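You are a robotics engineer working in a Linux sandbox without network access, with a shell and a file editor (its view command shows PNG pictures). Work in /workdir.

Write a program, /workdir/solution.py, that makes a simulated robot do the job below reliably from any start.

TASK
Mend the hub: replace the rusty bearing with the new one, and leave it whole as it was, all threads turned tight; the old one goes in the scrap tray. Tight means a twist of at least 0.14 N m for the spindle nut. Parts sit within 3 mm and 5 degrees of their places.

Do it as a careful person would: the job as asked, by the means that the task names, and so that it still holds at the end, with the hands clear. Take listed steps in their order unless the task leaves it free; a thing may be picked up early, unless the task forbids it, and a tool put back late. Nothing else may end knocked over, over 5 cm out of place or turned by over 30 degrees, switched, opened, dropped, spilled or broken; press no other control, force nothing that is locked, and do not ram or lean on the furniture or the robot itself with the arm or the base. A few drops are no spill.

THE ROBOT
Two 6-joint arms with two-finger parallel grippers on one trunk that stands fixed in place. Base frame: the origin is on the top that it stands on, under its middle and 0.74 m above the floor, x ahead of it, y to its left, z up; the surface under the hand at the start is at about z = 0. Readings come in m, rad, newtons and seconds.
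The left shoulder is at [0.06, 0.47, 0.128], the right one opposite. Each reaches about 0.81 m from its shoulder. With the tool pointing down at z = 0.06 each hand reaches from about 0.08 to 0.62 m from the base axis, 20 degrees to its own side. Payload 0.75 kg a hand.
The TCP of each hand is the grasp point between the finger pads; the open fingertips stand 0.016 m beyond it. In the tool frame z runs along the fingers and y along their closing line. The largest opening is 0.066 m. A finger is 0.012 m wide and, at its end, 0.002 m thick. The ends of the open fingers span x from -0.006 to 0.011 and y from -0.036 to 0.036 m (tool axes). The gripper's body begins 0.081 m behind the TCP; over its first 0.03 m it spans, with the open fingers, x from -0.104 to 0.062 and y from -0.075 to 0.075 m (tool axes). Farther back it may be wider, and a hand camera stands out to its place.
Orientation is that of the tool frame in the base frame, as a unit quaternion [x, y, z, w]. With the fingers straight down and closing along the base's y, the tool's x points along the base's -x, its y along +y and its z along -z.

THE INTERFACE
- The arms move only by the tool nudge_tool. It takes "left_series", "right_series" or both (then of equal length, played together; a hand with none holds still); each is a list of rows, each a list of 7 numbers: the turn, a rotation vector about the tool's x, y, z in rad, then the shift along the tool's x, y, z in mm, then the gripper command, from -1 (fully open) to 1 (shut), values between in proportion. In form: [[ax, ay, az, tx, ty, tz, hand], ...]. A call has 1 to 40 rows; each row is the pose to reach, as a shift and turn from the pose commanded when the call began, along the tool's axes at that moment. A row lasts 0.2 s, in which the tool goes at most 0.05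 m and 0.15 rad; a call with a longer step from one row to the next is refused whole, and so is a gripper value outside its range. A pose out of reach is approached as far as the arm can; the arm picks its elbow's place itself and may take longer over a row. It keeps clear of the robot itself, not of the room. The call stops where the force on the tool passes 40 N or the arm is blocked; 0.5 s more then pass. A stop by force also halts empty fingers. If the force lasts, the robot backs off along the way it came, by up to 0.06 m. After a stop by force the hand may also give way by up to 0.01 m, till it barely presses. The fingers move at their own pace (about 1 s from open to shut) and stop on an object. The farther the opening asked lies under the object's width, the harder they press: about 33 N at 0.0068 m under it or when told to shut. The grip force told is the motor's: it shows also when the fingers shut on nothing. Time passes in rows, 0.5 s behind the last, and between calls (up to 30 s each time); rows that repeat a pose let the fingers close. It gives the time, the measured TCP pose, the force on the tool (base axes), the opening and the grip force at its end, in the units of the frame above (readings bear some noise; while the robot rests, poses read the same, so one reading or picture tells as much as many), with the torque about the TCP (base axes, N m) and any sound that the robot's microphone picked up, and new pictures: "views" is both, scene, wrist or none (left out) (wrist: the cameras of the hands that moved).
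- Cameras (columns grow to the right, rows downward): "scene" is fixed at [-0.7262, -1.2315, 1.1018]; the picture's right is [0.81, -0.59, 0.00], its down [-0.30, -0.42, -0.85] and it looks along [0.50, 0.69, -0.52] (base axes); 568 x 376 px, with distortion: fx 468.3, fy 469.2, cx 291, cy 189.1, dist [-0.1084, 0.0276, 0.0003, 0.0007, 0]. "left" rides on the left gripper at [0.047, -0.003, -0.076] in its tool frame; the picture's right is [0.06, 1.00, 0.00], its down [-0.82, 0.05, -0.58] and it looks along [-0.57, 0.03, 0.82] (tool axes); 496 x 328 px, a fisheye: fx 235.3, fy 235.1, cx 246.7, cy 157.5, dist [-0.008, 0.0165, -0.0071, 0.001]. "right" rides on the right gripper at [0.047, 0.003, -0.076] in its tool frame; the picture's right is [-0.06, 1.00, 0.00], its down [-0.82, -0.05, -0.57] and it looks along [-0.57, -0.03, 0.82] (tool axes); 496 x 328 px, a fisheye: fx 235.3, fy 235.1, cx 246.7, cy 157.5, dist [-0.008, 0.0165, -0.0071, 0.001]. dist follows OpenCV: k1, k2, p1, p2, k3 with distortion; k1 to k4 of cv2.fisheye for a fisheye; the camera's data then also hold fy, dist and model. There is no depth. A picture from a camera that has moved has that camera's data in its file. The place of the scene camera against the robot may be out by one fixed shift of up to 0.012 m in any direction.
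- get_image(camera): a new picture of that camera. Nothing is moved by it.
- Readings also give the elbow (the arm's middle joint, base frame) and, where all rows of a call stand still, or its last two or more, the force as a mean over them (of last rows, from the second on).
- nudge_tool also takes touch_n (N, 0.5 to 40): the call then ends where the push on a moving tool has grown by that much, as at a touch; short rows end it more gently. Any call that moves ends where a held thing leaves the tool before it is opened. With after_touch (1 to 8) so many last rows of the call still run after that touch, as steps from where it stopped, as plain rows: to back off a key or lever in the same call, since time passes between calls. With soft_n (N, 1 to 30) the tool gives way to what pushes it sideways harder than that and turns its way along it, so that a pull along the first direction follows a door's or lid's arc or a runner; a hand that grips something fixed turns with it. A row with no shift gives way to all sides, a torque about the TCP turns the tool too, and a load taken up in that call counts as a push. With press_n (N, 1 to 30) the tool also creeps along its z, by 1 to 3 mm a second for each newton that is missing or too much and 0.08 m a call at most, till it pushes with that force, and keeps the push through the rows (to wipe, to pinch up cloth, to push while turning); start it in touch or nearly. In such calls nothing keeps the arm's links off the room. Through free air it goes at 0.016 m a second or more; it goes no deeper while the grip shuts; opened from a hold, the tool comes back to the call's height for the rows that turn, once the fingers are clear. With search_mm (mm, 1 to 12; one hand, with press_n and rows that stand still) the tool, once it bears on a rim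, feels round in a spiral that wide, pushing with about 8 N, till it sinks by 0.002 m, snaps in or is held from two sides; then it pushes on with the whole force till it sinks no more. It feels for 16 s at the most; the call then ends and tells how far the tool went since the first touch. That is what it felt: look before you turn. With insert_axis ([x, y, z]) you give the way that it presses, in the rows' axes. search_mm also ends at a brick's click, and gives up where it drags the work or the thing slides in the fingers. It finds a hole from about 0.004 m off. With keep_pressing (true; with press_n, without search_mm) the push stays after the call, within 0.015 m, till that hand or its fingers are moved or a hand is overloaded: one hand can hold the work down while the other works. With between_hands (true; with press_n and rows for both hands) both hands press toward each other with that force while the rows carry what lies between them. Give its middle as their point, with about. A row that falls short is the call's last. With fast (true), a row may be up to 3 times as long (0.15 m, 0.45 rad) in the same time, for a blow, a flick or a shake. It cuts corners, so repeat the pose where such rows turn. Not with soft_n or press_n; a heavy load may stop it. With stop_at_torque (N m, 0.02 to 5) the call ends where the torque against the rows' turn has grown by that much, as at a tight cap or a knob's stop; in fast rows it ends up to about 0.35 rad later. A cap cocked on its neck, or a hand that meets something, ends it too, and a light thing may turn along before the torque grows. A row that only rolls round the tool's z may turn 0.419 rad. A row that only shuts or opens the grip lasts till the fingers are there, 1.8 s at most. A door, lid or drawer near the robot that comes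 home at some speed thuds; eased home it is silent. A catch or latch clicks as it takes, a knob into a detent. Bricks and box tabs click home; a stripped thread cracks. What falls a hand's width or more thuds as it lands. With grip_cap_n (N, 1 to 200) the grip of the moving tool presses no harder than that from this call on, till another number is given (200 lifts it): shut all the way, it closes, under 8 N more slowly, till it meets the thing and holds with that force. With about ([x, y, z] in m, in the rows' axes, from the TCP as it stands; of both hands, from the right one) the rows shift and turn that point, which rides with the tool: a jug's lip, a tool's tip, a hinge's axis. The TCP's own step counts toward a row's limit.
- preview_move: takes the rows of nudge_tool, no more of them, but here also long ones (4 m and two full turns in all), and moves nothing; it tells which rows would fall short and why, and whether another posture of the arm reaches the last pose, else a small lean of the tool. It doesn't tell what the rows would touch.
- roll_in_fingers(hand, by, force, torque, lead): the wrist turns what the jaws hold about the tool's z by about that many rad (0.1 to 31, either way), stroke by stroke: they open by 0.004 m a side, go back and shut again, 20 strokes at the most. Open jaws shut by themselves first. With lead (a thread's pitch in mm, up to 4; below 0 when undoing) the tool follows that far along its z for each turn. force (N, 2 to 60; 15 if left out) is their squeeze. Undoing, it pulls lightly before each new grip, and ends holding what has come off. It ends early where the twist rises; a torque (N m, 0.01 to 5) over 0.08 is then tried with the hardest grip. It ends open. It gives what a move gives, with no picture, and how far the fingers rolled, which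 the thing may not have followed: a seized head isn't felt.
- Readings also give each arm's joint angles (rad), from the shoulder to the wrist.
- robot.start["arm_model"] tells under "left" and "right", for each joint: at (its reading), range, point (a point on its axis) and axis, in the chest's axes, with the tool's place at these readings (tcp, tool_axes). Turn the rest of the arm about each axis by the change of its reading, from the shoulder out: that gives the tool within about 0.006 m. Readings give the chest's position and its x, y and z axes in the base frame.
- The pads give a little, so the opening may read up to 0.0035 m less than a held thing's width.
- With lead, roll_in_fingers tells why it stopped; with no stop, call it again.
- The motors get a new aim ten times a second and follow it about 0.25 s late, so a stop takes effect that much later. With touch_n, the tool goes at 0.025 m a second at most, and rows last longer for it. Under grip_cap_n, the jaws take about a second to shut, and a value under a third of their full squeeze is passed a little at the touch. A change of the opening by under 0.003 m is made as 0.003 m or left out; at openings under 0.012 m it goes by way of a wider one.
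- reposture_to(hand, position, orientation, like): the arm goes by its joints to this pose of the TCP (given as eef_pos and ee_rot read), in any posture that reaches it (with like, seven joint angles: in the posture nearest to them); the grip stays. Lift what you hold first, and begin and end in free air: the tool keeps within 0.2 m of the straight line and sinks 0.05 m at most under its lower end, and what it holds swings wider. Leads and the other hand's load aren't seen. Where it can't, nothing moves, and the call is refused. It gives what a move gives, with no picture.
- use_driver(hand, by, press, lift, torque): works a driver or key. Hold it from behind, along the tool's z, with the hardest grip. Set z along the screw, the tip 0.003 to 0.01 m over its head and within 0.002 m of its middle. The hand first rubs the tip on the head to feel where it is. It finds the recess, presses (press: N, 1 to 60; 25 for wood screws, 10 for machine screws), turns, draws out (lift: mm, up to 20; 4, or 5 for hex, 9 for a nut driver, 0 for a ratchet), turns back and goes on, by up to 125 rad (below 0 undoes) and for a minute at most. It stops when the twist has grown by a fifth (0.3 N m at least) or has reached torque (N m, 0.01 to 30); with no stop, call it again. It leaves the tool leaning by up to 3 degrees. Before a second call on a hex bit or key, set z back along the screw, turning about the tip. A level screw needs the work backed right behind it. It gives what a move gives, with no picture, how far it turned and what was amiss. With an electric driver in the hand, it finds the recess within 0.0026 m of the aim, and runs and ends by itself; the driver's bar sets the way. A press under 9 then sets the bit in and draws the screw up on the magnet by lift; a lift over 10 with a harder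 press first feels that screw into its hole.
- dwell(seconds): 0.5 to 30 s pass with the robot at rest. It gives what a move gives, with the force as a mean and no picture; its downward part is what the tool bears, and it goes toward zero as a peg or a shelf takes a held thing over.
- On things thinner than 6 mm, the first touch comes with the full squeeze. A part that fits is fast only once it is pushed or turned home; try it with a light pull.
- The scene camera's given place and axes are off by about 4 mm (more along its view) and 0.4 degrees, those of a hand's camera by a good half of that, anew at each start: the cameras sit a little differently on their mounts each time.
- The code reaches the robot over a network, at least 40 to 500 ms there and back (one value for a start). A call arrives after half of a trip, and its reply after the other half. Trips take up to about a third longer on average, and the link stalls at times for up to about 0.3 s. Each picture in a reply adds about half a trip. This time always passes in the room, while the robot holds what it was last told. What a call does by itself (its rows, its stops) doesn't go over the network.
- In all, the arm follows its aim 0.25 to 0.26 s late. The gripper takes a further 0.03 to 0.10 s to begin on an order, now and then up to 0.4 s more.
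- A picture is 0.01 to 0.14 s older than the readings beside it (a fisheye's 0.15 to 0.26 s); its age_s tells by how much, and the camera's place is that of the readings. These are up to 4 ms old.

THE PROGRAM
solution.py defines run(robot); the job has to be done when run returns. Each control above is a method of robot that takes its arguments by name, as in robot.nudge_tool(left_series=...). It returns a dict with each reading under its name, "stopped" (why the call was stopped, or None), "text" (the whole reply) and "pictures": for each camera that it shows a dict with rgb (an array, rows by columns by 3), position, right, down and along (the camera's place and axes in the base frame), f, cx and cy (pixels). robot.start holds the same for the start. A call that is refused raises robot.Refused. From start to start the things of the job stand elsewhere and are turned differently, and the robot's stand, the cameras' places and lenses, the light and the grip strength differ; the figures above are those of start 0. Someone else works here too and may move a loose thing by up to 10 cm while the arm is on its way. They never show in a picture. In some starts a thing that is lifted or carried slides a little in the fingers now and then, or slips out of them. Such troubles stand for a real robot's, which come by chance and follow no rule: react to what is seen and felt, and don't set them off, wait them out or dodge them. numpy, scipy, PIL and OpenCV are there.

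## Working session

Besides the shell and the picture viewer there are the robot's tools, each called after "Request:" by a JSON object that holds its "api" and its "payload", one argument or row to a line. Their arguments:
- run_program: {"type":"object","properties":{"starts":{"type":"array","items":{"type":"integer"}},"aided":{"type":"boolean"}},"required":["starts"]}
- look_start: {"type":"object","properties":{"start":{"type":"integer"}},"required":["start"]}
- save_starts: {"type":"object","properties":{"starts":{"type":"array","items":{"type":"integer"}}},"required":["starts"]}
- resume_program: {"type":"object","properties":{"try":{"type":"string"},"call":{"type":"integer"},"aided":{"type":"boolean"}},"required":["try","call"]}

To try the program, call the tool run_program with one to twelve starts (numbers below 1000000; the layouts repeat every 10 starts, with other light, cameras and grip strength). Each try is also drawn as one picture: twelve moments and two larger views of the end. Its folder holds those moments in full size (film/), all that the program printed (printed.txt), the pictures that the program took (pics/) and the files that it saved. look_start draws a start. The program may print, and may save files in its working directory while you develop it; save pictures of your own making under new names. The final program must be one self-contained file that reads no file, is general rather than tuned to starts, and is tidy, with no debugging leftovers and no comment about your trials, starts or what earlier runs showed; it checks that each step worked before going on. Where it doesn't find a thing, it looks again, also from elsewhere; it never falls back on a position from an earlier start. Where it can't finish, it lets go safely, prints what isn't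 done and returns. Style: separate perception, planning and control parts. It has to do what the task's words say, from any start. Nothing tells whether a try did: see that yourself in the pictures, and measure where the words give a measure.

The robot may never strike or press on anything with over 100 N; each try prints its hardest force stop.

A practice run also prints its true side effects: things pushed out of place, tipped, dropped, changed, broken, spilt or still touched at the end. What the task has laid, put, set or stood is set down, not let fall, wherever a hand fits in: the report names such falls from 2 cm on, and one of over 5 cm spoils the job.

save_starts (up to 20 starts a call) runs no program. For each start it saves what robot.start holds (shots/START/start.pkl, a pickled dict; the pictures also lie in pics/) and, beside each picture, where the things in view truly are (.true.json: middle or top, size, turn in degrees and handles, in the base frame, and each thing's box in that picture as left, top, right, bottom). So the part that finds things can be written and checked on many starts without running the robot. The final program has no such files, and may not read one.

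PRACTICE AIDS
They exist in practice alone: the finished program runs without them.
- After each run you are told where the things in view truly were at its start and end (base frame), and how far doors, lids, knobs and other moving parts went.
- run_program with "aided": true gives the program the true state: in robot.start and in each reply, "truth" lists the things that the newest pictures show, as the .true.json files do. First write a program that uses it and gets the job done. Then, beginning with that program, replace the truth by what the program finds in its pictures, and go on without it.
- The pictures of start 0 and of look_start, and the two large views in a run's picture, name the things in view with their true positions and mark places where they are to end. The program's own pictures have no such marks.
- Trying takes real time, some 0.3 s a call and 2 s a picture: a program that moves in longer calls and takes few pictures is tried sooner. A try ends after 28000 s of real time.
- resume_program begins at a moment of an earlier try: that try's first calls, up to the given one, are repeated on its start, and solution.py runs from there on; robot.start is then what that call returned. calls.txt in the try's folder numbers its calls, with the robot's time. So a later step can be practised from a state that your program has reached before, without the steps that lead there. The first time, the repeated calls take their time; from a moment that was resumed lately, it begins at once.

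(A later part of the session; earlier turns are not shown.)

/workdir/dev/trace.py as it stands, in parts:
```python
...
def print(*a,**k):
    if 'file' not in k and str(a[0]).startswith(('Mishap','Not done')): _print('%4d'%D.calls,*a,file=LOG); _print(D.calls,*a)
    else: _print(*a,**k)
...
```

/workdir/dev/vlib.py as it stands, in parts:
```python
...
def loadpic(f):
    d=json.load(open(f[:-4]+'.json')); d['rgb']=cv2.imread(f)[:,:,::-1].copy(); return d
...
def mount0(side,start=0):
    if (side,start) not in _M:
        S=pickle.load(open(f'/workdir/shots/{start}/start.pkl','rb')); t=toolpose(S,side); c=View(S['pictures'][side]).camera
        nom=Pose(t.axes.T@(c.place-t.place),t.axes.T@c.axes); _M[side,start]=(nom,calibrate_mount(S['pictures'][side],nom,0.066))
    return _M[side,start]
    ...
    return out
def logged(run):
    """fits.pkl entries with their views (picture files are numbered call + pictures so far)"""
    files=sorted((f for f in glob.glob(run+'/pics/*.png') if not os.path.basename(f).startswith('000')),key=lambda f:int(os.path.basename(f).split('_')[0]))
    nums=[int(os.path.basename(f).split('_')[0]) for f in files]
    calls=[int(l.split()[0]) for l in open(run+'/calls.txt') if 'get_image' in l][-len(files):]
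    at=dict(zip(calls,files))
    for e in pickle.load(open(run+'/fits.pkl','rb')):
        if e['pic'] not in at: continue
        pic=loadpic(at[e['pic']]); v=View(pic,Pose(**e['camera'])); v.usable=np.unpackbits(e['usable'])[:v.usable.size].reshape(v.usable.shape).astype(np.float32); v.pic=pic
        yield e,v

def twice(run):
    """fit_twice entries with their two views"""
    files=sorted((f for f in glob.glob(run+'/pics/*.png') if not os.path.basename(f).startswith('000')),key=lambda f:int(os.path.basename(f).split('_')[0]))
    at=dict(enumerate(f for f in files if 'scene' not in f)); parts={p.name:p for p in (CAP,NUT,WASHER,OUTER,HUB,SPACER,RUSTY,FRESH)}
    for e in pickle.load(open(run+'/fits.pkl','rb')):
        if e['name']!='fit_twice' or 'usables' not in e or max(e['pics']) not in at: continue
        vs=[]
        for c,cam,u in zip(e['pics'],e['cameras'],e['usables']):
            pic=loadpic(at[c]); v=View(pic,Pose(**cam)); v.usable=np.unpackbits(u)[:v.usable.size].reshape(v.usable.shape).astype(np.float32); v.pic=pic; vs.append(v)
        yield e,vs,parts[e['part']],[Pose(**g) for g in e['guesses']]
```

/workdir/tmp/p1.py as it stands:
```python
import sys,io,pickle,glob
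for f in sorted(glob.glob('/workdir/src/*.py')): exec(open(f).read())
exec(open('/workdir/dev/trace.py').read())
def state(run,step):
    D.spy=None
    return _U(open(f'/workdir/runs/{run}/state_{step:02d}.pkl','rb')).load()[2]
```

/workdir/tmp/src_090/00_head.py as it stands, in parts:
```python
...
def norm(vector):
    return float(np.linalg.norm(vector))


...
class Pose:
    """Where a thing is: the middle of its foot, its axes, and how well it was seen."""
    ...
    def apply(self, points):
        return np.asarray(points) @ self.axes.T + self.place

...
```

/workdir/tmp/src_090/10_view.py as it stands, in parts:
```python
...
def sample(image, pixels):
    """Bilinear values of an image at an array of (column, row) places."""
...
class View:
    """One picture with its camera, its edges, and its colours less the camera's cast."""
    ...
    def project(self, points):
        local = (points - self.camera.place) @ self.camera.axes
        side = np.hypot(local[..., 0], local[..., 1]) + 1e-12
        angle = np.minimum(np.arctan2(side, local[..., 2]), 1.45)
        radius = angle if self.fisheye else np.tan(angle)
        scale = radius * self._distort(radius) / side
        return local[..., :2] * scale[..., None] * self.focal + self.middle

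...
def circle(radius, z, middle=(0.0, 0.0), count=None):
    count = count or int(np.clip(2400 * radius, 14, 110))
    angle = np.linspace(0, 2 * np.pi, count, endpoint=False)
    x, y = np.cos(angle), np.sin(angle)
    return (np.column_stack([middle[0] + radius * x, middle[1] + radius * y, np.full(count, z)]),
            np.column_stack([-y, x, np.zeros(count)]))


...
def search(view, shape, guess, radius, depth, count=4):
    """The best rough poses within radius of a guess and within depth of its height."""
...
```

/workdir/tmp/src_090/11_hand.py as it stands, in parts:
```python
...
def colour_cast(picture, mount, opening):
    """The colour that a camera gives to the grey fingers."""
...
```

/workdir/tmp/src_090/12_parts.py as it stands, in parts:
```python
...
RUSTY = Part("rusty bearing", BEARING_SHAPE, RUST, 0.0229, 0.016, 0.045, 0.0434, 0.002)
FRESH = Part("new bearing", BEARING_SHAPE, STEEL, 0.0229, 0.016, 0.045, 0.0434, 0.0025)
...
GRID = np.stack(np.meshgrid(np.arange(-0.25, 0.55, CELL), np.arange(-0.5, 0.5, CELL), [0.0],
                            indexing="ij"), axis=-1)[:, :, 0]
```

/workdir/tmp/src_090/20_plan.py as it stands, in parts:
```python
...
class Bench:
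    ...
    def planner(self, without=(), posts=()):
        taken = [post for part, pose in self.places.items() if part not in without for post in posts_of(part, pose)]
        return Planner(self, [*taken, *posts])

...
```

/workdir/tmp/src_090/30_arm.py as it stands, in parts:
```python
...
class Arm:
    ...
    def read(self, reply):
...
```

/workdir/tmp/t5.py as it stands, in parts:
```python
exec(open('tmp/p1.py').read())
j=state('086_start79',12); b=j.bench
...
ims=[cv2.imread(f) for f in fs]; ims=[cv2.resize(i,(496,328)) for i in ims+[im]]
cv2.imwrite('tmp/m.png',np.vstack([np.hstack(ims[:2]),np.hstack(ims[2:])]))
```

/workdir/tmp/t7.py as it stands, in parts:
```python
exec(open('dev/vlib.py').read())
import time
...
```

Request:
{"api": "run_program", "payload": {
  "starts": [94,95,96,97,98,99,100,101,102,103,104,105],
  "aided": true
}}

```text
start 94: the program ran to its end; ended at 1542 s after 737 calls; force stops 0; side effects: none; picture: runs/091_start94/film.png
truly, at the start (base frame, m): new bearing middle [0.132, -0.12, 0.008], turned 32.0 degrees; four-stud hub middle [0.14, 0.05, 0.076], turned -90.0 degrees; red grease cap middle [0.14, 0.05, 0.125], turned -90.0 degrees; scrap tray top [0.085, 0.246, 0.004], turned -79.0 degrees; hub leaflet middle [0.388, 0.146, 0.133], turned -81.0 degrees; scrap tray middle [0.085, 0.246, 0.014], turned -79.0 degrees
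truly, at the end (base frame, m): four-stud hub middle [0.141, 0.05, 0.076], turned -90.0 degrees; red grease cap middle [0.141, 0.05, 0.125], turned -100.0 degrees; rusty bearing middle [0.084, 0.244, 0.012], turned -96.0 degrees; scrap tray middle [0.085, 0.246, 0.014], turned -79.0 degrees; hub leaflet middle [0.388, 0.146, 0.133], turned -81.0 degrees
=== finished 737

start 95: the program ran to its end; ended at 1729 s after 859 calls; force stops 0; side effects: none; picture: runs/091_start95/film.png
truly, at the start (base frame, m): new bearing middle [0.183, -0.159, 0.008], turned 12.0 degrees; four-stud hub middle [0.14, 0.05, 0.076], turned -90.0 degrees; red grease cap middle [0.14, 0.05, 0.125], turned -90.0 degrees; scrap tray top [0.086, 0.222, 0.004], turned -100.0 degrees; hub leaflet middle [0.417, 0.171, 0.133], turned -105.0 degrees; scrap tray middle [0.086, 0.222, 0.014], turned -100.0 degrees
truly, at the end (base frame, m): four-stud hub middle [0.141, 0.05, 0.076], turned -90.0 degrees; red grease cap middle [0.141, 0.05, 0.125], turned -79.0 degrees; rusty bearing middle [0.078, 0.226, 0.012], turned -94.0 degrees; scrap tray top [0.081, 0.221, 0.004], turned -100.0 degrees; scrap tray middle [0.081, 0.221, 0.014], turned -100.0 degrees; hub leaflet middle [0.417, 0.171, 0.133], turned -105.0 degrees
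202 Mishap: the washer slipped from the fingers.
288 Mishap: a stud of the hub is not in the fingers.
=== finished 859

start 96: the program ran to its end; ended at 1366 s after 757 calls; force stops 1, the hardest at 40 N; side effects: none; picture: runs/091_start96/film.png
truly, at the start (base frame, m): new bearing middle [0.143, -0.106, 0.008], turned 159.0 degrees; four-stud hub middle [0.14, 0.05, 0.076], turned -90.0 degrees; red grease cap middle [0.14, 0.05, 0.125], turned -90.0 degrees; scrap tray top [0.069, 0.278, 0.004], turned -91.0 degrees; hub leaflet middle [0.432, 0.073, 0.133], turned -101.0 degrees; scrap tray middle [0.069, 0.278, 0.014], turned -91.0 degrees
truly, at the end (base frame, m): four-stud hub middle [0.141, 0.05, 0.076], turned -91.0 degrees; red grease cap middle [0.141, 0.05, 0.125], turned -96.0 degrees; rusty bearing middle [0.071, 0.283, 0.012], turned -100.0 degrees; scrap tray top [0.074, 0.278, 0.004], turned -91.0 degrees; scrap tray middle [0.074, 0.278, 0.014], turned -91.0 degrees; hub leaflet middle [0.432, 0.073, 0.133], turned -101.0 degrees
=== finished 757

start 97: the program ran to its end; ended at 1459 s after 794 calls; force stops 0; side effects: none; picture: runs/091_start97/film.png
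truly, at the start (base frame, m): new bearing middle [0.247, -0.062, 0.008], turned 151.0 degrees; four-stud hub middle [0.14, 0.05, 0.076], turned -90.0 degrees; red grease cap middle [0.14, 0.05, 0.125], turned -90.0 degrees; scrap tray top [0.178, 0.32, 0.004], turned -70.0 degrees; scrap tray middle [0.178, 0.32, 0.014], turned -70.0 degrees; hub leaflet middle [0.427, 0.148, 0.133], turned -85.0 degrees
truly, at the end (base frame, m): new bearing middle [0.25, -0.064, 0.008], turned 156.0 degrees; four-stud hub middle [0.141, 0.05, 0.076], turned -91.0 degrees; red grease cap middle [0.141, 0.05, 0.125], turned -84.0 degrees; scrap tray top [0.17, 0.313, 0.004], turned -66.0 degrees; scrap tray middle [0.17, 0.313, 0.014], turned -66.0 degrees; hub leaflet middle [0.427, 0.148, 0.133], turned -85.0 degrees
383 Mishap: the right arm was stopped on its way: stopped in row 5 (right hand): the held thing left the tool; the commanded pose is now the measured one.
=== finished 794

start 98: the program ran to its end; ended at 1631 s after 791 calls; force stops 0; side effects: none; picture: runs/091_start98/film.png
truly, at the start (base frame, m): new bearing middle [0.133, -0.157, 0.008], turned -139.0 degrees; four-stud hub middle [0.14, 0.05, 0.076], turned -90.0 degrees; red grease cap middle [0.14, 0.05, 0.125], turned -90.0 degrees; scrap tray top [0.139, 0.296, 0.004], turned -63.0 degrees; scrap tray middle [0.139, 0.296, 0.014], turned -63.0 degrees; hub leaflet middle [0.398, 0.047, 0.133], turned -101.0 degrees
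truly, at the end (base frame, m): four-stud hub middle [0.141, 0.051, 0.076], turned -91.0 degrees; red grease cap middle [0.141, 0.051, 0.125], turned 156.0 degrees; rusty bearing middle [0.142, 0.302, 0.012], turned -77.0 degrees; scrap tray top [0.139, 0.296, 0.004], turned -63.0 degrees; scrap tray middle [0.139, 0.296, 0.014], turned -63.0 degrees; hub leaflet middle [0.398, 0.047, 0.133], turned -101.0 degrees
405 Mishap: the spacer is not where it was.
607 Mishap: the left arm was stopped on its way: stopped in row 5 (left hand): the held thing left the tool; the commanded pose is now the measured one.
=== finished 791

start 99: the program ran to its end; ended at 1797 s after 852 calls; force stops 1, the hardest at 47 N; side effects: none; picture: runs/091_start99/film.png
truly, at the start (base frame, m): new bearing middle [0.158, -0.238, 0.008], turned -88.0 degrees; four-stud hub middle [0.14, 0.05, 0.076], turned -90.0 degrees; red grease cap middle [0.14, 0.05, 0.125], turned -90.0 degrees; scrap tray top [0.193, 0.287, 0.004], turned -74.0 degrees; hub leaflet middle [0.393, 0.109, 0.133], turned -90.0 degrees; scrap tray middle [0.193, 0.287, 0.014], turned -74.0 degrees
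truly, at the end (base frame, m): four-stud hub middle [0.141, 0.05, 0.076], turned -91.0 degrees; red grease cap middle [0.141, 0.05, 0.125], turned -122.0 degrees; rusty bearing middle [0.19, 0.294, 0.012], turned -97.0 degrees; scrap tray top [0.193, 0.287, 0.004], turned -74.0 degrees; scrap tray middle [0.193, 0.287, 0.014], turned -74.0 degrees; hub leaflet middle [0.393, 0.109, 0.133], turned -90.0 degrees
485 Mishap: a stud of the hub is not in the fingers.
=== finished 852

start 100: the program ran to its end; ended at 1496 s after 722 calls; force stops 0; side effects: none; picture: runs/091_start100/film.png
truly, at the start (base frame, m): new bearing middle [0.151, -0.19, 0.008], turned 143.0 degrees; four-stud hub middle [0.14, 0.05, 0.076], turned -90.0 degrees; red grease cap middle [0.14, 0.05, 0.125], turned -90.0 degrees; scrap tray top [0.054, 0.26, 0.004], turned -103.0 degrees; hub leaflet middle [0.447, 0.123, 0.133], turned -99.0 degrees; scrap tray middle [0.054, 0.26, 0.014], turned -103.0 degrees
truly, at the end (base frame, m): four-stud hub middle [0.14, 0.051, 0.076], turned -90.0 degrees; red grease cap middle [0.14, 0.051, 0.125], turned -83.0 degrees; rusty bearing middle [0.053, 0.255, 0.012], turned -126.0 degrees; scrap tray top [0.054, 0.26, 0.004], turned -103.0 degrees; scrap tray middle [0.054, 0.26, 0.014], turned -103.0 degrees; hub leaflet middle [0.447, 0.123, 0.133], turned -99.0 degrees
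=== finished 722

start 101: the program ran to its end; ended at 1386 s after 781 calls; force stops 0; side effects: none; picture: runs/091_start101/film.png
truly, at the start (base frame, m): new bearing middle [0.027, -0.176, 0.008], turned -72.0 degrees; four-stud hub middle [0.14, -0.05, 0.076], turned -90.0 degrees; red grease cap middle [0.14, -0.05, 0.125], turned -90.0 degrees; scrap tray top [0.164, 0.168, 0.004], turned -91.0 degrees; hub leaflet middle [0.416, 0.058, 0.133], turned -98.0 degrees
truly, at the end (base frame, m): four-stud hub middle [0.14, -0.05, 0.076], turned -90.0 degrees; small outer bearing middle [0.14, -0.05, 0.098], turned -90.0 degrees; spindle washer middle [0.14, -0.05, 0.108], turned -110.0 degrees; spindle nut middle [0.14, -0.05, 0.118], turned 77.0 degrees; red grease cap middle [0.14, -0.05, 0.125], turned -47.0 degrees; rusty bearing middle [0.17, 0.166, 0.012], turned -82.0 degrees; scrap tray top [0.164, 0.168, 0.004], turned -91.0 degrees; scrap tray middle [0.164, 0.168, 0.014], turned -91.0 degrees; hub leaflet middle [0.416, 0.058, 0.133], turned -98.0 degrees
682 Mishap: the cap is not where it was.
=== finished 781

start 102: the program ran to its end; ended at 1532 s after 763 calls; force stops 0; side effects: none; picture: runs/091_start102/film.png
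truly, at the start (base frame, m): new bearing middle [0.181, 0.196, 0.008], turned 2.0 degrees; four-stud hub middle [0.16, 0.05, 0.076], turned 90.0 degrees; red grease cap middle [0.16, 0.05, 0.125], turned 90.0 degrees; scrap tray top [0.132, -0.114, 0.004], turned 97.0 degrees
truly, at the end (base frame, m): four-stud hub middle [0.161, 0.051, 0.076], turned 89.0 degrees; red grease cap middle [0.161, 0.051, 0.125], turned -79.0 degrees; rusty bearing middle [0.13, -0.117, 0.012], turned 102.0 degrees; scrap tray top [0.132, -0.114, 0.004], turned 97.0 degrees; scrap tray middle [0.132, -0.114, 0.014], turned 97.0 degrees
377 Mishap: the spacer is not where it was.
=== finished 763

start 103: the program ran to its end; ended at 1537 s after 792 calls; force stops 0; side effects: none; picture: runs/091_start103/film.png
truly, at the start (base frame, m): new bearing middle [0.212, 0.185, 0.008], turned 31.0 degrees; four-stud hub middle [0.16, 0.05, 0.076], turned 90.0 degrees; red grease cap middle [0.16, 0.05, 0.125], turned 90.0 degrees; scrap tray top [0.024, -0.187, 0.004], turned 101.0 degrees; scrap tray middle [0.024, -0.187, 0.014], turned 101.0 degrees
truly, at the end (base frame, m): four-stud hub middle [0.161, 0.05, 0.076], turned 83.0 degrees; small outer bearing middle [0.161, 0.05, 0.116], turned 87.0 degrees; spindle washer middle [0.03, 0.149, 0.002], turned 102.0 degrees; spindle nut middle [0.292, 0.138, 0.008], turned -96.0 degrees; red grease cap middle [0.112, 0.19, 0.018], turned 60.0 degrees; rusty bearing middle [0.029, -0.194, 0.012], turned 127.0 degrees; scrap tray top [0.024, -0.186, 0.004], turned 101.0 degrees; hub leaflet middle [-0.243, 0.159, 0.133], turned 84.0 degrees; scrap tray middle [0.024, -0.186, 0.014], turned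 101.0 degrees
594 Mishap: the outer bearing is not in its place.
621 Mishap: the left hand does not get to its place.
648 Mishap: the left hand does not get to its place.
675 Mishap: the left hand does not get to its place.
701 Mishap: the left hand does not get to its place.
727 Mishap: the left hand does not get to its place.
753 Mishap: the left hand does not get to its place.
779 Mishap: the left hand does not get to its place.
=== TROUBLE 16 779 no more tries

start 104: the program ran to its end; ended at 1534 s after 826 calls; force stops 0; side effects: none; picture: runs/091_start104/film.png
truly, at the start (base frame, m): new bearing middle [0.132, -0.12, 0.008], turned 32.0 degrees; four-stud hub middle [0.14, 0.05, 0.076], turned -90.0 degrees; red grease cap middle [0.14, 0.05, 0.125], turned -90.0 degrees; scrap tray top [0.085, 0.246, 0.004], turned -79.0 degrees; hub leaflet middle [0.388, 0.146, 0.133], turned -81.0 degrees; scrap tray middle [0.085, 0.246, 0.014], turned -79.0 degrees
truly, at the end (base frame, m): four-stud hub middle [0.141, 0.051, 0.076], turned -91.0 degrees; red grease cap middle [0.141, 0.051, 0.125], turned -101.0 degrees; rusty bearing middle [0.082, 0.246, 0.012], turned -95.0 degrees; scrap tray top [0.085, 0.246, 0.004], turned -79.0 degrees; scrap tray middle [0.085, 0.246, 0.014], turned -79.0 degrees; hub leaflet middle [0.388, 0.146, 0.133], turned -81.0 degrees
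535 Mishap: the outer bearing is not in its place.
=== finished 826

start 105: the program ran to its end; ended at 1390 s after 740 calls; force stops 0; side effects: none; picture: runs/091_start105/film.png
truly, at the start (base frame, m): new bearing middle [0.183, -0.159, 0.008], turned 12.0 degrees; four-stud hub middle [0.14, 0.05, 0.076], turned -90.0 degrees; red grease cap middle [0.14, 0.05, 0.125], turned -90.0 degrees; scrap tray top [0.086, 0.222, 0.004], turned -100.0 degrees; hub leaflet middle [0.417, 0.171, 0.133], turned -105.0 degrees; scrap tray middle [0.086, 0.222, 0.014], turned -100.0 degrees
truly, at the end (base frame, m): four-stud hub middle [0.141, 0.051, 0.076], turned -90.0 degrees; red grease cap middle [0.141, 0.051, 0.125], turned -81.0 degrees; rusty bearing middle [0.084, 0.226, 0.012], turned -99.0 degrees; scrap tray top [0.086, 0.222, 0.004], turned -100.0 degrees; scrap tray middle [0.086, 0.222, 0.014], turned -100.0 degrees; hub leaflet middle [0.417, 0.171, 0.133], turned -105.0 degrees
=== finished 740
```

```bash
cd /workdir && n=$(grep -n "Mishap" runs/091_start97/trace.txt | head -1 | cut -d: -f1); sed -n "$((n-32)),$((n+62))p" runs/091_start97/trace.txt | cut -c1-190 | grep -v "  \.\. \|settle"
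```

```text
 359    ~ find_tray pic 359 P([181.8 319.7   0. ] tilt 0.0 yaw 108 s1.06) usty bearing d[-1.2 -4.3 -4. ] t0 y-95.0
 359   < see_tray 
 359   ~ fit pic 359 P([182.3 323.4   3. ] tilt 0.4 yaw -3 s0.82) usty bearing d[-0.7 -0.6 -1. ] t0 y-95.0
=== step 13 after call 359 fit the new bearing
 359  > mount new bearing
 359   > fetch new bearing
 359    > take new bearing
 359     > reach_for new bearing
 359      > grasps right new bearing P([244.7 -61.5   0. ] tilt 0.0 yaw 0 s0.60) 0.0638 ()
 359      < grasps ((3.24 0) (3.502 0) (0.884 0) (2.979 0))
 359      > reaches P([242.2 -61.8  18.5] tilt 0.0 yaw 6 s0.00)
 360      < reaches False
 360      > reaches P([242.3 -62.4  18.5] tilt 0.0 yaw 21 s0.00)
 361      < reaches False
 361      > reaches P([246.3 -59.6  18.5] tilt 0.0 yaw -129 s0.00)
 362       !! None every row is in reach
 362      < reaches True
 371      ~ fit pic 371 P([244.4 -61.2  -0.7] tilt 0.2 yaw -0 s0.64) new bearing d[-2.6  0.8 -0.7] t0 y151.0
 374      ~ fit pic 374 P([244.8 -61.1  -1. ] tilt 0.0 yaw -0 s0.63) new bearing d[-2.2  0.9 -1. ] t0 y151.0
 379     < reach_for P([244.8 -61.1  -1. ] tilt 0.0 yaw -0 s0.63)
 380     . jaws n1  r [246.7 -57.9  18.7] off[0.6 1.4 1.4] F[-0. -2.  7.] Tz-0.03 w0.0428
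 380     > draw_up
 381      > gauge
 382       W new bearing [0.245, -0.064, 0.024] tilt 0 yaw 152.0 was [0.247, -0.062, 0.008] 151.0
 382       ~ fit_held pic 382 P([242.9 -63.5  15.1] tilt 0.5 yaw 0 s0.56) new bearing d[-2.1  0.5 -0.9] t0 y152.0
 382   < fetch right
 382   > slide_on
 382    > bring_over 0.131
 383     !! stopped in row 5 (right hand): the held thing left the tool; the commanded pose is now the measured one
 383 Mishap: the right arm was stopped on its way: stopped in row 5 (right hand): the held thing left the tool; the commanded pose is now the measured one.
 383  > recover new bearing
 386   > locate new bearing
 386    > survey
 390     W new bearing [0.25, -0.064, 0.008] tilt 0 yaw 156.0 was [0.245, -0.064, 0.024] 152.0
 396    < survey (   )
 396    ~ find_upright pic 396 P([246.8 -64.1   0. ] tilt 0.0 yaw -0 s0.59) new bearing d[-3.2 -0.1  0. ] t0 y156.0
 396    > find_changes (   ) new bearing arr
 396    < find_changes ([140.0, 325.0, 0.0])
 396    > examine new bearing (P([140. 325.   0.] tilt 0.0 yaw 0 s0.00)) 0.02 0.012
 401     W rusty bearing [0.16, 0.343, 0.012] tilt 0 yaw -95.0 was [0.183, 0.324, 0.012] -95.0
 406     ~ fit_twice pic 406 P([160.3 343.4   3.5] tilt 0.2 yaw -0 s0.48) usty bearing d[ 0.3  0.4 -0.5] t0 y-95.0
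 406    < examine P([160.3 343.4   3.5] tilt 0.2 yaw -0 s0.48)
 406  > mount new bearing
 406   > fetch new bearing
 406    > take new bearing
 406     > reach_for new bearing
 406      > grasps left new bearing P([160.3 343.4   3.5] tilt 0.0 yaw -0 s0.48) 0.0638 ()
 406      < grasps ((-0.902 0) (-0.116 0) (-0.378 0) (-1.425 0))
 406      > reaches P([161.9 341.4  22. ] tilt 0.0 yaw 128 s0.00)
 407       !! None every row is in reach
 407      < reaches True
 410      ~ fit pic 410 P([159.6 343.2   2.9] tilt 0.1 yaw -0 s0.74) usty bearing d[-0.4  0.2 -1.1] t0 y-95.0
 412      ~ fit pic 412 P([159.9 343.    3.2] tilt 0.0 yaw 0 s0.72) usty bearing d[-0.1 -0.  -0.8] t0 y-95.0
 414     < reach_for P([159.9 343.    3.2] tilt 0.0 yaw 0 s0.72)
 415     . jaws n1  l [161.7 341.9  21.3] off[ 0.2  0.6 -0.5] F[-3.  3. 13.] Tz-0.04 w0.0426
 415     > draw_up
 416      > gauge
 417       W rusty bearing [0.158, 0.346, 0.03] tilt 1 yaw -97.0 was [0.16, 0.343, 0.012] -95.0
 417       W scrap tray [0.17, 0.313, 0.014] tilt 0 yaw -66.0 was [0.182, 0.32, 0.014] -70.0
 417       ~ fit_held pic 417 P([157.5 345.4  21.3] tilt 0.9 yaw -0 s0.56) usty bearing d[-0.5 -0.6 -0.7] t1 y-97.0
 417   < fetch left
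 417   > slide_on
 417    > bring_over 0.131
 421     > gauge
 422      W rusty bearing [0.14, 0.049, 0.141] tilt 0 yaw -124.0 was [0.158, 0.346, 0.03] -97.0
 422      ~ fit_held pic 422 P([139.6  49.1 132.9] tilt 0.4 yaw -28 s0.56) usty bearing d[-0.4  0.1 -0.1] t0 y-124.0
 429    > slide_down 0.045
 438     . lower n9 True l [140.1  47.   62.4] off[0.7 0.3 3.8] F[ 0. -5. 18.] Tz0.01 w0.0426
 438    > let_go 0.016
 440     . jaws n1  l [140.5  46.8  62.4] off[ 0.4 -0.2  0. ] F[ 1. -8.  1.] Tz0.04 w0.0588
 441   > confirm left new bearing
 441    > see_seat left new bearing
 443     W rusty bearing [0.14, 0.05, 0.053] tilt 0 yaw -124.0 was [0.14, 0.049, 0.141] -124.0
 443     ~ fit pic 443 P([139.6  50.7  44.8] tilt 0.3 yaw 0 s0.56) usty bearing d[-0.4  0.7 -0.2] t0 y-124.0
```

```bash
cd /workdir && n=$(grep -n "Mishap" runs/091_start103/trace.txt | head -1 | cut -d: -f1); sed -n "$((n-12)),$((n+48))p" runs/091_start103/trace.txt | cut -c1-200 | grep -v "  \.\. "
```

```text
 549      ~ fit_twice pic 549 P([ -24.4 -141.4    0.5] tilt 0.1 yaw 0 s-0.82) 
 549     < examine P([ -24.4 -141.4    0.5] tilt 0.1 yaw 0 s-0.82)
 549     > examine outer bearing (P([-127.9   77.7    0. ] tilt 0.0 yaw 0 s0.00)) 0.02 0.012
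 556      . settle n1  l [-129.4   98.7   57.6] off[ 0.2 -0.9  0.6] F[ 2. -3.  9.] Tz-0.04 w0.0655
 557      W hub leaflet [-0.243, 0.159, 0.133] tilt 0 yaw 84.0 was [-0.182, 0.161, 0.133] 90.0
 561      . settle n1  l [-126.3   53.3   57.3] off[-0.1 -2.5  0.3] F[-1. -2.  6.] Tz-0.03 w0.0655
 562      ~ fit_twice pic 562 P([-141.1   62.3   -1. ] tilt 0.2 yaw 0 s0.06) 
 562     < examine P([-141.1   62.3   -1. ] tilt 0.2 yaw 0 s0.06)
 562     > examine outer bearing (P([167.5  98.5  72. ] tilt 0.0 yaw 0 s0.00)) 0.02 0.012
 570     > examine outer bearing (P([114.9  60.2  72. ] tilt 0.0 yaw 0 s0.00)) 0.02 0.012
 578     > examine outer bearing (P([153.2   7.6  72. ] tilt 0.0 yaw 0 s0.00)) 0.02 0.012
 586     > examine outer bearing (P([205.8  45.9  72. ] tilt 0.0 yaw 0 s0.00)) 0.02 0.012
 594 Mishap: the outer bearing is not in its place.
 594  > recover outer bearing
 597   > locate outer bearing
 597    > examine outer bearing (P([160.3  53.   90. ] tilt 0.0 yaw 0 s0.00) P([160.3  53.  100. ] til 0.01 0.005
 605    > see_seat left outer bearing
 613    > see_studs
 621 Mishap: the left hand does not get to its place.
 621  > recover outer bearing
 624   > locate outer bearing
 624    > examine outer bearing (P([160.3  53.   90. ] tilt 0.0 yaw 0 s0.00) P([160.3  53.  100. ] til 0.01 0.005
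 632    > see_seat left outer bearing
 640    > see_studs
 648 Mishap: the left hand does not get to its place.
 648  > recover outer bearing
 651   > locate outer bearing
 651    > examine outer bearing (P([160.3  53.   90. ] tilt 0.0 yaw 0 s0.00) P([160.3  53.  100. ] til 0.01 0.005
 659    > see_seat left outer bearing
 667    > see_studs
 675 Mishap: the left hand does not get to its place.
 675  > recover outer bearing
 677   > locate outer bearing
 677    > examine outer bearing (P([160.3  53.   90. ] tilt 0.0 yaw 0 s0.00) P([160.3  53.  100. ] til 0.01 0.005
 685    > see_seat left outer bearing
 693    > see_studs
 701 Mishap: the left hand does not get to its place.
 701  > recover outer bearing
 703   > locate outer bearing
 703    > examine outer bearing (P([160.3  53.   90. ] tilt 0.0 yaw 0 s0.00) P([160.3  53.  100. ] til 0.01 0.005
 711    > see_seat left outer bearing
 719    > see_studs
 727 Mishap: the left hand does not get to its place.
 727  > recover outer bearing
 729   > locate outer bearing
 729    > examine outer bearing (P([160.3  53.   90. ] tilt 0.0 yaw 0 s0.00) P([160.3  53.  100. ] til 0.01 0.005
 737    > see_seat left outer bearing
 745    > see_studs
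 753 Mishap: the left hand does not get to its place.
 753  > recover outer bearing
 755   > locate outer bearing
 755    > examine outer bearing (P([160.3  53.   90. ] tilt 0.0 yaw 0 s0.00) P([160.3  53.  100. ] til 0.01 0.005
 763    > see_seat left outer bearing
 771    > see_studs
 779 Mishap: the left hand does not get to its place.
=== TROUBLE 16 779 no more tries
 781  > give_up
 781  > give_up
```

```bash
cd /workdir && n=$(grep -n "=== step 16" runs/091_start103/trace.txt | head -1 | cut -d: -f1); sed -n "$((n-6)),$((n+42))p" runs/091_start103/trace.txt | cut -c1-200 | grep -v "  \.\. "; ls runs/091_start103/film
```

```text
 495    . jaws n1  r [121.5  19.7  93.6] off[-2.1 -0.5  0.2] F[-0. -2. -2.] Tz-0.02 w0.0239
 497   > remember
 497    > survey
 501     W four-stud hub [0.161, 0.05, 0.076] tilt 0 yaw 83.0 was [0.159, 0.052, 0.138] 88.0
 501     W small outer bearing [0.161, 0.05, 0.116] tilt 2 yaw 87.0 was [0.159, 0.049, 0.16] 93.0
 507    < survey (   )
=== step 16 after call 507 fit the outer bearing
 507  > mount outer bearing
 507   > confirm left outer bearing
 507    > see_seat left outer bearing
 511     . settle n1  l [161.3  50.7 159. ] off[ 0.4  0.1 -1. ] F[ 1.  1. -7.] Tz0.01 w0.0655
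 512     ~ fit pic 512 P([160.7  52.6  -1. ] tilt 0.3 yaw 1 s0.41) 
 512     ~ fit pic 512 P([163.8  49.6  90.5] tilt 0.1 yaw -0 s0.20) uter bearing d[  2.8  -0.4 -17.5] t2 y87.0
 512    < see_seat P([163.8  49.6  90.5] tilt 0.1 yaw -0 s0.20)
 512    > locate outer bearing
 512     > examine outer bearing (P([160.3  53.   90. ] tilt 0.0 yaw 0 s0.00) P([160.3  53.  100. ] til 0.01 0.005
 516      . settle n1  l [149.3  34.7 208.8] off[0.5 0.4 0.5] F[  4. -17.   4.] Tz0.03 w0.0655
 517      ~ fit pic 517 P([161.5  51.2  -0.8] tilt 0.4 yaw -2 s0.38) 
 521      . settle n1  l [171.8  71.6 208.7] off[ 0.  -0.2  0.4] F[-2.  7. -2.] Tz0.06 w0.0655
 522      ~ fit pic 522 P([159.1  52.5  -0.7] tilt 0.5 yaw -1 s0.41) 
 522      ~ fit_twice pic 522 P([160.   51.3 104.1] tilt 11.4 yaw -0 s0.52) uter bearing d[-1.   1.3 -3.9] t2 y87.0
 522     < examine P([160.   51.3 104.1] tilt 11.4 yaw -0 s0.52)
 522     > see_seat left outer bearing
 526      . settle n1  l [160.9  51.1 158.3] off[ 0.   0.5 -1.7] F[  5. -16.   3.] Tz0.07 w0.0655
 527      ~ fit pic 527 P([160.5  52.8  -0.9] tilt 0.4 yaw 0 s0.42) 
 527      ~ fit pic 527 P([160.3  53.   89.7] tilt 0.1 yaw 0 s0.19) uter bearing d[ -0.7   3.  -18.3] t2 y87.0
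 527     < see_seat P([160.3  53.   89.7] tilt 0.1 yaw 0 s0.19)
 527     > see_studs
 528      . settle n1  l [160.4  51.6 180.5] off[-0.5  1.  -0.5] F[ 1.  0. -7.] Tz-0.02 w0.0655
 529      ~ fit_hub pic 529 P([160.9  53.   38.8] tilt 0.4 yaw 36 s0.57) new bearing d[ 0.9  3.  -6.2] t0 y-15.0 | our-stud hub d[-0.1  3.  -1.2] t0 y83.0
 529     > survey
 539     < survey (   )
 539     ~ find_upright pic 539 P([ -27.5 -139.5    0. ] tilt 0.0 yaw -0 s0.34) 
 539     > find_changes (   ) outer bearing arr
 539     < find_changes ()
 539     > examine outer bearing (P([ -27.5 -139.5    0. ] tilt 0.0 yaw 0 s0.00)) 0.02 0.012
 543      . settle n1  r [ -42.  -123.4   59.1] off[1.  0.4 2.1] F[ 1. -3.  2.] Tz-0.02 w0.0658
 548      . settle n1  r [ -11.7 -152.3   59.4] off[0.2 2.7 2.4] F[-1.  2.  5.] Tz0.06 w0.0658
 549      ~ fit_twice pic 549 P([ -24.4 -141.4    0.5] tilt 0.1 yaw 0 s-0.82) 
 549     < examine P([ -24.4 -141.4    0.5] tilt 0.1 yaw 0 s-0.82)
 549     > examine outer bearing (P([-127.9   77.7    0. ] tilt 0.0 yaw 0 s0.00)) 0.02 0.012
 556      . settle n1  l [-129.4   98.7   57.6] off[ 0.2 -0.9  0.6] F[ 2. -3.  9.] Tz-0.04 w0.0655
 557      W hub leaflet [-0.243, 0.159, 0.133] tilt 0 yaw 84.0 was [-0.182, 0.161, 0.133] 90.0
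 561      . settle n1  l [-126.3   53.3   57.3] off[-0.1 -2.5  0.3] F[-1. -2.  6.] Tz-0.03 w0.0655
 562      ~ fit_twice pic 562 P([-141.1   62.3   -1. ] tilt 0.2 yaw 0 s0.06) 
 562     < examine P([-141.1   62.3   -1. ] tilt 0.2 yaw 0 s0.06)
 562     > examine outer bearing (P([167.5  98.5  72. ] tilt 0.0 yaw 0 s0.00)) 0.02 0.012
 570     > examine outer bearing (P([114.9  60.2  72. ] tilt 0.0 yaw 0 s0.00)) 0.02 0.012
 578     > examine outer bearing (P([153.2   7.6  72. ] tilt 0.0 yaw 0 s0.00)) 0.02 0.012
00_0s.png
01_52s.png
02_96s.png
03_151s.png
04_236s.png
05_369s.png
06_510s.png
07_701s.png
08_865s.png
09_1065s.png
10_1254s.png
11_1537s.png
```

View /workdir/runs/091_start103/film.png

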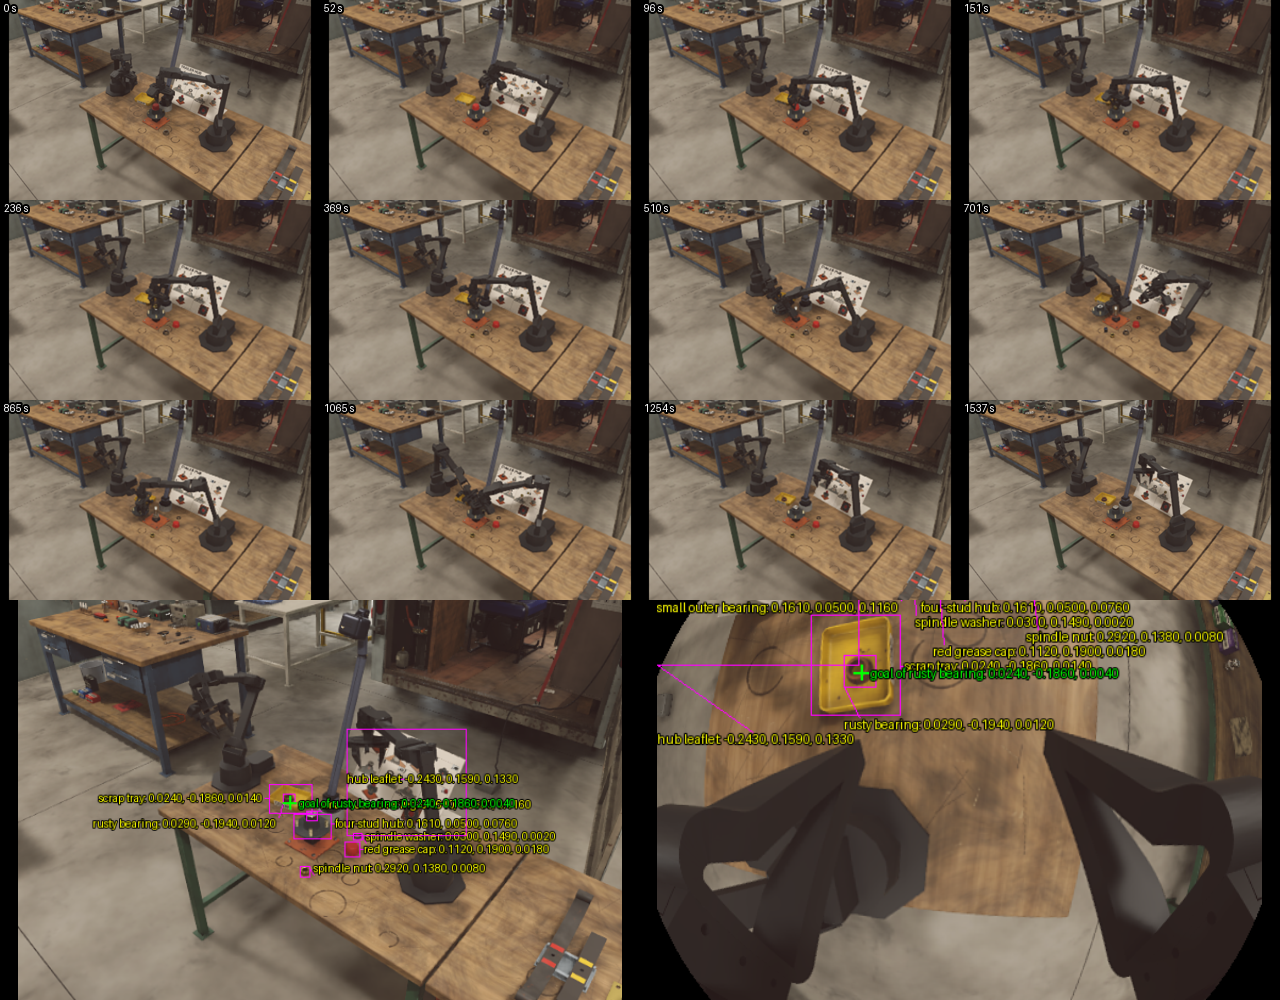

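```bash
cd /workdir && for f in runs/0[6-9]*/trace.txt; do awk -v f=$f '/> locate outer/{on=1;n=0;s=""} on&&/< examine/&&s==""{s=$0} on&&/> survey/{n=1} on&&/(Mishap|> mount|> fetch|=== step)/{on=0; print f, n, s}' $f; done | sed 's/runs.//;s/.trace.txt//;s/  */ /g' | awk '!seen[$1]++' | cut -c1-110 | tail -24; for s in 96 99; do n=$(grep -n "passed its limit" runs/091_start$s/trace.txt | head -1 | cut -d: -f1); sed -n "$((n-9)),$((n+5))p" runs/091_start$s/trace.txt | cut -c1-210; echo; done
```

```text
061_start39 1 681 < examine P([ 139.4 -118.4 44.4] tilt 0.4 yaw 0 s0.45)
063_start44 0 519 < examine P([141. 53.1 110.4] tilt 0.4 yaw 0 s0.64)
063_start46 0 572 < examine P([125.1 -66. 47. ] tilt 0.4 yaw -0 s0.78)
063_start48 1 526 < examine P([146. -87.1 48.4] tilt 0.0 yaw 0 s0.80)
071_start7 1 564 < examine P([141.3 50. 89.6] tilt 0.0 yaw -0 s0.51)
080_start54 0 539 < examine P([140.4 52.9 109.8] tilt 0.1 yaw -0 s0.48)
080_start60 0 494 < examine P([140.2 51.9 109.5] tilt 0.2 yaw -0 s0.49)
082_start54 1 539 < examine P([140.1 52.9 110.1] tilt 0.0 yaw -0 s0.48)
083_start64 0 505 < examine P([140.4 52.3 110.3] tilt 0.1 yaw 0 s0.51)
083_start71 1 306 < examine P([135.5 -56.8 110.1] tilt 0.2 yaw 0 s0.43)
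083_start72 0 518 < examine P([155.1 43.2 89.5] tilt 0.4 yaw 0 s0.47)
086_start73 1 732 < examine P([ 206. -153.6 46.1] tilt 0.5 yaw -0 s0.53)
090_start80 0 570 < examine P([140.9 53.7 110.6] tilt 0.1 yaw 0 s0.53)
091_start103 1 522 < examine P([160. 51.3 104.1] tilt 11.4 yaw -0 s0.52)
091_start104 0 535 < examine P([140.3 51.4 109.4] tilt 0.3 yaw 0 s0.52)
091_start95 1 323 < examine P([141.7 49.2 89.4] tilt 0.2 yaw -0 s0.45)
091_start99 1 534 < examine P([135.1 -88.3 44.4] tilt 0.2 yaw -0 s0.75)
 602    > slide_down 0.119
 603       .. l [140.4  48.9 148.8] off[ 0.2 -0.8  0.6] F[-0. -3.  5.] Tz0.02 w0.0277
 604       .. l [140.4  49.1 148.2] off[ 0.2 -0.6  3. ] F[ 1. -5. 15.] Tz-0.05 w0.0277
 604     . lower n2 True l [140.4  49.1 148.2] off[ 0.2 -0.6  3. ] F[ 1. -5. 15.] Tz-0.05 w0.0277
 605     !! stopped in row 3 (left hand): it sank and bears again, or is held from two sides; the commanded pose is now the measured one the left tool went since the first touch: [-0.0027, -0.0004, -0.0039]
 605     . feel_down n1  l [137.9  48.7 144.3] off[0. 0. 0.] F[ 0.  1. -2.] Tz-0.04 w0.0277
 606       .. l [137.8  48.6 144.2] off[-0.1 -0.1  2.9] F[ 1. -5. 18.] Tz0.00 w0.0277
 607       .. l [137.8  48.6 144.2] off[-0.1 -0.1  5.9] F[ 0. -3. 22.] Tz-0.04 w0.0277
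 607     . lower n2 True l [137.8  48.6 144.2] off[-0.1 -0.1  5.9] F[ 0. -3. 22.] Tz-0.04 w0.0277
 608     !! stopped in row 3 (left hand): the force on the tool passed its limit at 40 N (the readings are from after the stop); the commanded pose is now the measured one the left tool went since the first tou
 608     . feel_down n1  l [138.   48.3 143.6] off[0. 0. 0.] F[ 1. -2.  3.] Tz-0.03 w0.0277
 609       .. l [138.   48.3 143.5] off[0.  0.  2.9] F[-0. -2. 15.] Tz-0.01 w0.0277
 610       .. l [137.9  48.3 143.5] off[-0.1  0.   5.9] F[ 0. -2. 22.] Tz-0.03 w0.0277
 610     . lower n2 True l [137.9  48.3 143.5] off[-0.1  0.   5.9] F[ 0. -2. 22.] Tz-0.03 w0.0277
 611     !! None the left tool went since the first touch: [0.0001, 0.0004, -0.0013]

 576    . carry n1  l [151.8  93.3 137.6] off[-3.6  0.2 -4.4] F[-3. -7. -1.] Tz-0.09 w0.0078 r [122.9  -1.3 132.3] off[ 0.4 -0.9 -7.5] F[ 3.  6. -1.] Tz0.05 w0.0111
 577    . carry n1  l [152.1  93.1 132.6] off[-4.1 -0.1 -4. ] F[-3. -6. -1.] Tz-0.11 w0.0078 r [123.   -1.1 127.5] off[ 2.3 -1.6 -7.1] F[4. 3. 1.] Tz-0.04 w0.0111
 577    > thread_outer
 579     . carry n2  l [154.2  92.2 121.5] off[-2.4 -1.1 -0.5] F[  1. -14.  -7.] Tz0.15 w0.0077 r [119.9  -0.5 119.2] off[ 1.  -1.8 -0.8] F[ -2. -13.  -0.] Tz-0.16 w0.0111
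 580     . carry n1  l [155.7  91.5 119.7] off[ 0.6 -3.   5.1] F[ 1. -1. 11.] Tz-0.11 w0.0078 r [118.4   0.8 119. ] off[-1.7 -0.7  9.4] F[ 2. -7. 19.] Tz0.23 w0.0112
 580    > put_down 0.0587
 581       .. l [156.5  91.  119.5] off[ 1.4 -3.5  8.9] F[ 3. -2. 18.] Tz-0.33 w0.0078 r [117.9   1.  119.1] off[-2.2 -0.5 13.5] F[  2. -11.  24.] Tz0.17 w0.0112
 582       .. l [157.5  91.  119.1] off[ 2.4 -3.5 12.5] F[ 2. -1. 20.] Tz-0.36 w0.0078 r [117.6   1.4 119.1] off[-2.5 -0.1 17.5] F[  1. -12.  29.] Tz0.28 w0.0112
 583       .. l [158.8  90.3 118.6] off[ 3.7 -4.2 16. ] F[ 4.  1. 23.] Tz-0.39 w0.0078 r [116.4   2.2 119.2] off[-3.7  0.7 21.6] F[ -0. -16.  34.] Tz0.32 w0.0112
 584     !! stopped in row 3 (right hand): the force on the tool passed its limit at 47 N (the readings are from after the stop); the commanded pose is now the measured one
 584       .. l [159.6  90.2 117.5] off[0. 0. 0.] F[ 0. -4. -4.] Tz0.09 w0.0078 r [116.7   1.9 118.7] off[0. 0. 0.] F[-2. -4. -6.] Tz-0.19 w0.0112
 584    < put_down True
 585    . carry n1  l [153.2  92.2 117.1] off[-2.5 -1.2 -9.6] F[ -0. -13. -16.] Tz0.41 w0.0078 r [121.2   0.2 118.9] off[-2.8  0.6 -2.6] F[ -2.   2. -11.] Tz-0.18 w0.0111
 586    . carry n1  l [151.8  92.9 123.8] off[ -6.1  -1.  -12.3] F[ -3. -13. -18.] Tz0.31 w0.0077 r [124.1  -0.3 121.3] off[-3.1 -0.1 -2.8] F[ -3.   2. -10.] Tz-0.27 w0.0110
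 586    > put_down 0.0619
```

```bash
cd /workdir && cat > tmp/t8.py <<'E'
exec(open('tmp/p1.py').read())
ims=[]
for r in ['090_start90','090_start91','090_start92','090_start93','091_start94','091_start95','091_start96','091_start97','091_start98','091_start99','091_start102','091_start103']:
    b=state(r,12).bench
    P=b.planner(); im=np.zeros(GRID.shape[:2]+(3,),np.uint8)
    for k,d in enumerate(P.distances): im[d<0]=(30+25*k,)*3
    im[b.free&(im[...,0]==0)]=(0,90,0)
    im=cv2.resize(im[::-1,::-1],None,fx=1.5,fy=1.5,interpolation=0); cv2.putText(im,r[9:]+' %.2f'%np.percentile(GRID[b.free][:,0],1),(3,14),0,.5,(0,0,255)); ims.append(im)
cv2.imwrite('tmp/m.png',np.vstack([np.hstack(ims[i:i+4]) for i in (0,4,8)]))
E
python3 tmp/t8.py
```

```text
(no output)
```

View /workdir/tmp/m.png

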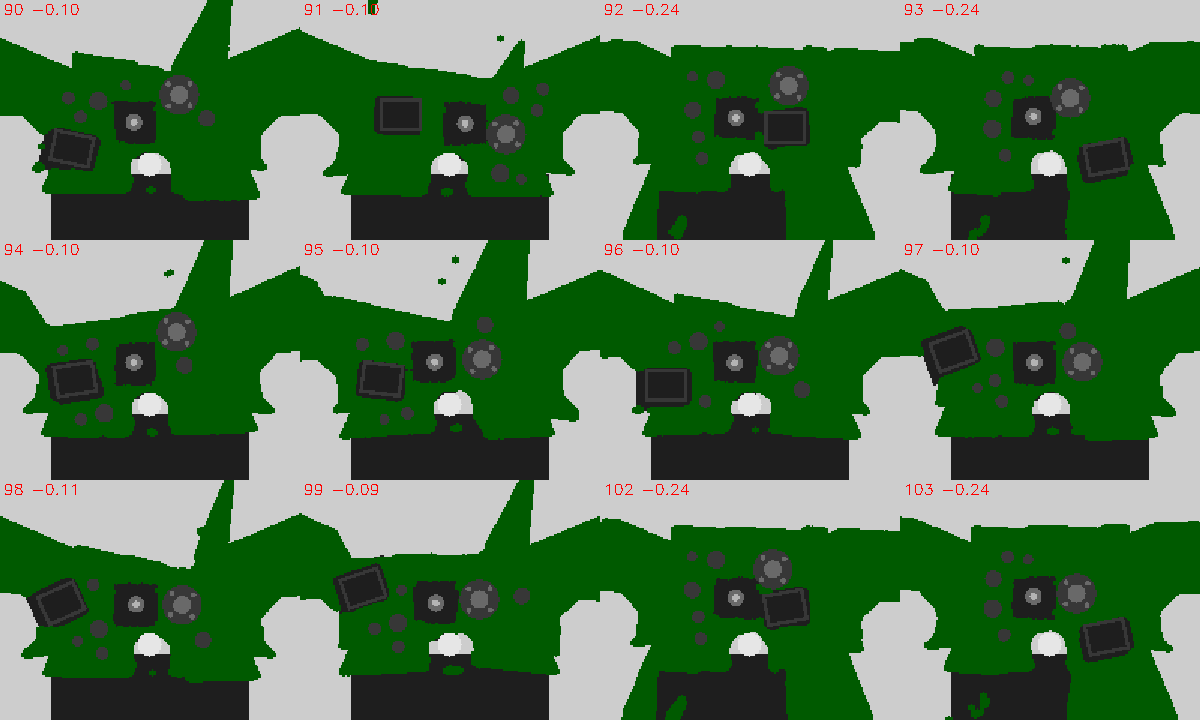

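```bash
cd /workdir && python3 - <<'E'
s=open('dev/vlib.py').read()
s=s.replace("def logged(run):","""_C={}
def cast_of(f):
    side='left' if 'left' in os.path.basename(f) else 'right'; g=os.path.dirname(f)+f'/000_{side}.png'
    if g not in _C: _C[g]=colour_cast(loadpic(g),mount0(side)[1],0.066)
    return _C[g]
def logged(run):""")
s=s.replace("v=View(pic,Pose(**e['camera'])); v.usable","v=View(pic,Pose(**e['camera']),cast_of(at[e['pic']])); v.usable")
s=s.replace("v=View(pic,Pose(**cam)); v.usable","v=View(pic,Pose(**cam),cast_of(at[c])); v.usable")
open('dev/vlib.py','w').write(s)
E
cat > tmp/t9.py <<'E'
exec(open('dev/vlib.py').read())
import re
out={}
for run in sorted(glob.glob('runs/09[01]_*')+glob.glob('runs/086_*')):
    lines={}
    for l in open(run+'/trace.txt'):
        m=re.search(r'~ (fit|fit_held) pic (\d+) .* s(\S+)\) (?:.*\| )?(usty bearing|new bearing) d\[(.*?)\]',l)
        if m and norm(np.array(m[5].split(),float))<9: lines[int(m[2]),m[3]]=m[4]
    for e,v in logged(run):
        k=(e['pic'],'%.2f'%e['pose']['score'])
        if k in lines and e['pose']['score']>.36:
            p=Pose(**e['pose']); px=v.project(p.apply(circle(0.8*FRESH.radius,FRESH.height/2)[0])); c=sample(v.tint,px)[sample(v.usable,px)>.99]
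            if len(c):
                c=np.median(c,0); out.setdefault((lines[k],e['name']),[]).append([*c,*[norm(c-np.clip(c,*q.colour)) for q in (FRESH,RUSTY)]])
for k,v in out.items():
    v=np.array(v); print(k,len(v)); print(np.percentile(np.c_[v,v[:,2]-v[:,3]],[0,5,50,95,100],axis=0).T)
E
time python3 tmp/t9.py
```

```text
('usty bearing', 'fit_held') 33
[[ 0.1412  0.1443  0.1765  0.2381  0.2481]
 [-0.1623 -0.1553 -0.1218 -0.0413 -0.0318]
 [ 0.1412  0.1443  0.1765  0.2471  0.2601]
 [ 0.      0.      0.      0.      0.0023]
 [ 0.1409  0.1435  0.1765  0.2471  0.2601]]
('usty bearing', 'fit') 35
[[ 0.1887  0.1923  0.2088  0.2196  0.2288]
 [-0.0758 -0.0581 -0.0035  0.0306  0.0328]
 [ 0.1933  0.205   0.2376  0.256   0.2597]
 [ 0.      0.      0.      0.0006  0.0028]
 [ 0.1933  0.205   0.2376  0.256   0.258 ]]
('new bearing', 'fit') 125
[[-0.17   -0.1421 -0.1102 -0.0418 -0.0233]
 [-0.2406 -0.1995 -0.1695 -0.1344 -0.1278]
 [ 0.      0.      0.      0.      0.    ]
 [ 0.1533  0.1718  0.2413  0.2741  0.3106]
 [-0.3106 -0.2741 -0.2413 -0.1718 -0.1533]]
('new bearing', 'fit_held') 82
[[-0.1433 -0.1321 -0.083  -0.0277 -0.0024]
 [-0.199  -0.1869 -0.1597 -0.1046 -0.0608]
 [ 0.      0.      0.      0.0056  0.0492]
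 [ 0.1324  0.1577  0.214   0.2635  0.274 ]
 [-0.274  -0.2635 -0.214  -0.1577 -0.0832]]
real	2m4.072s
user	1m57.727s
sys	0m1.964s
```

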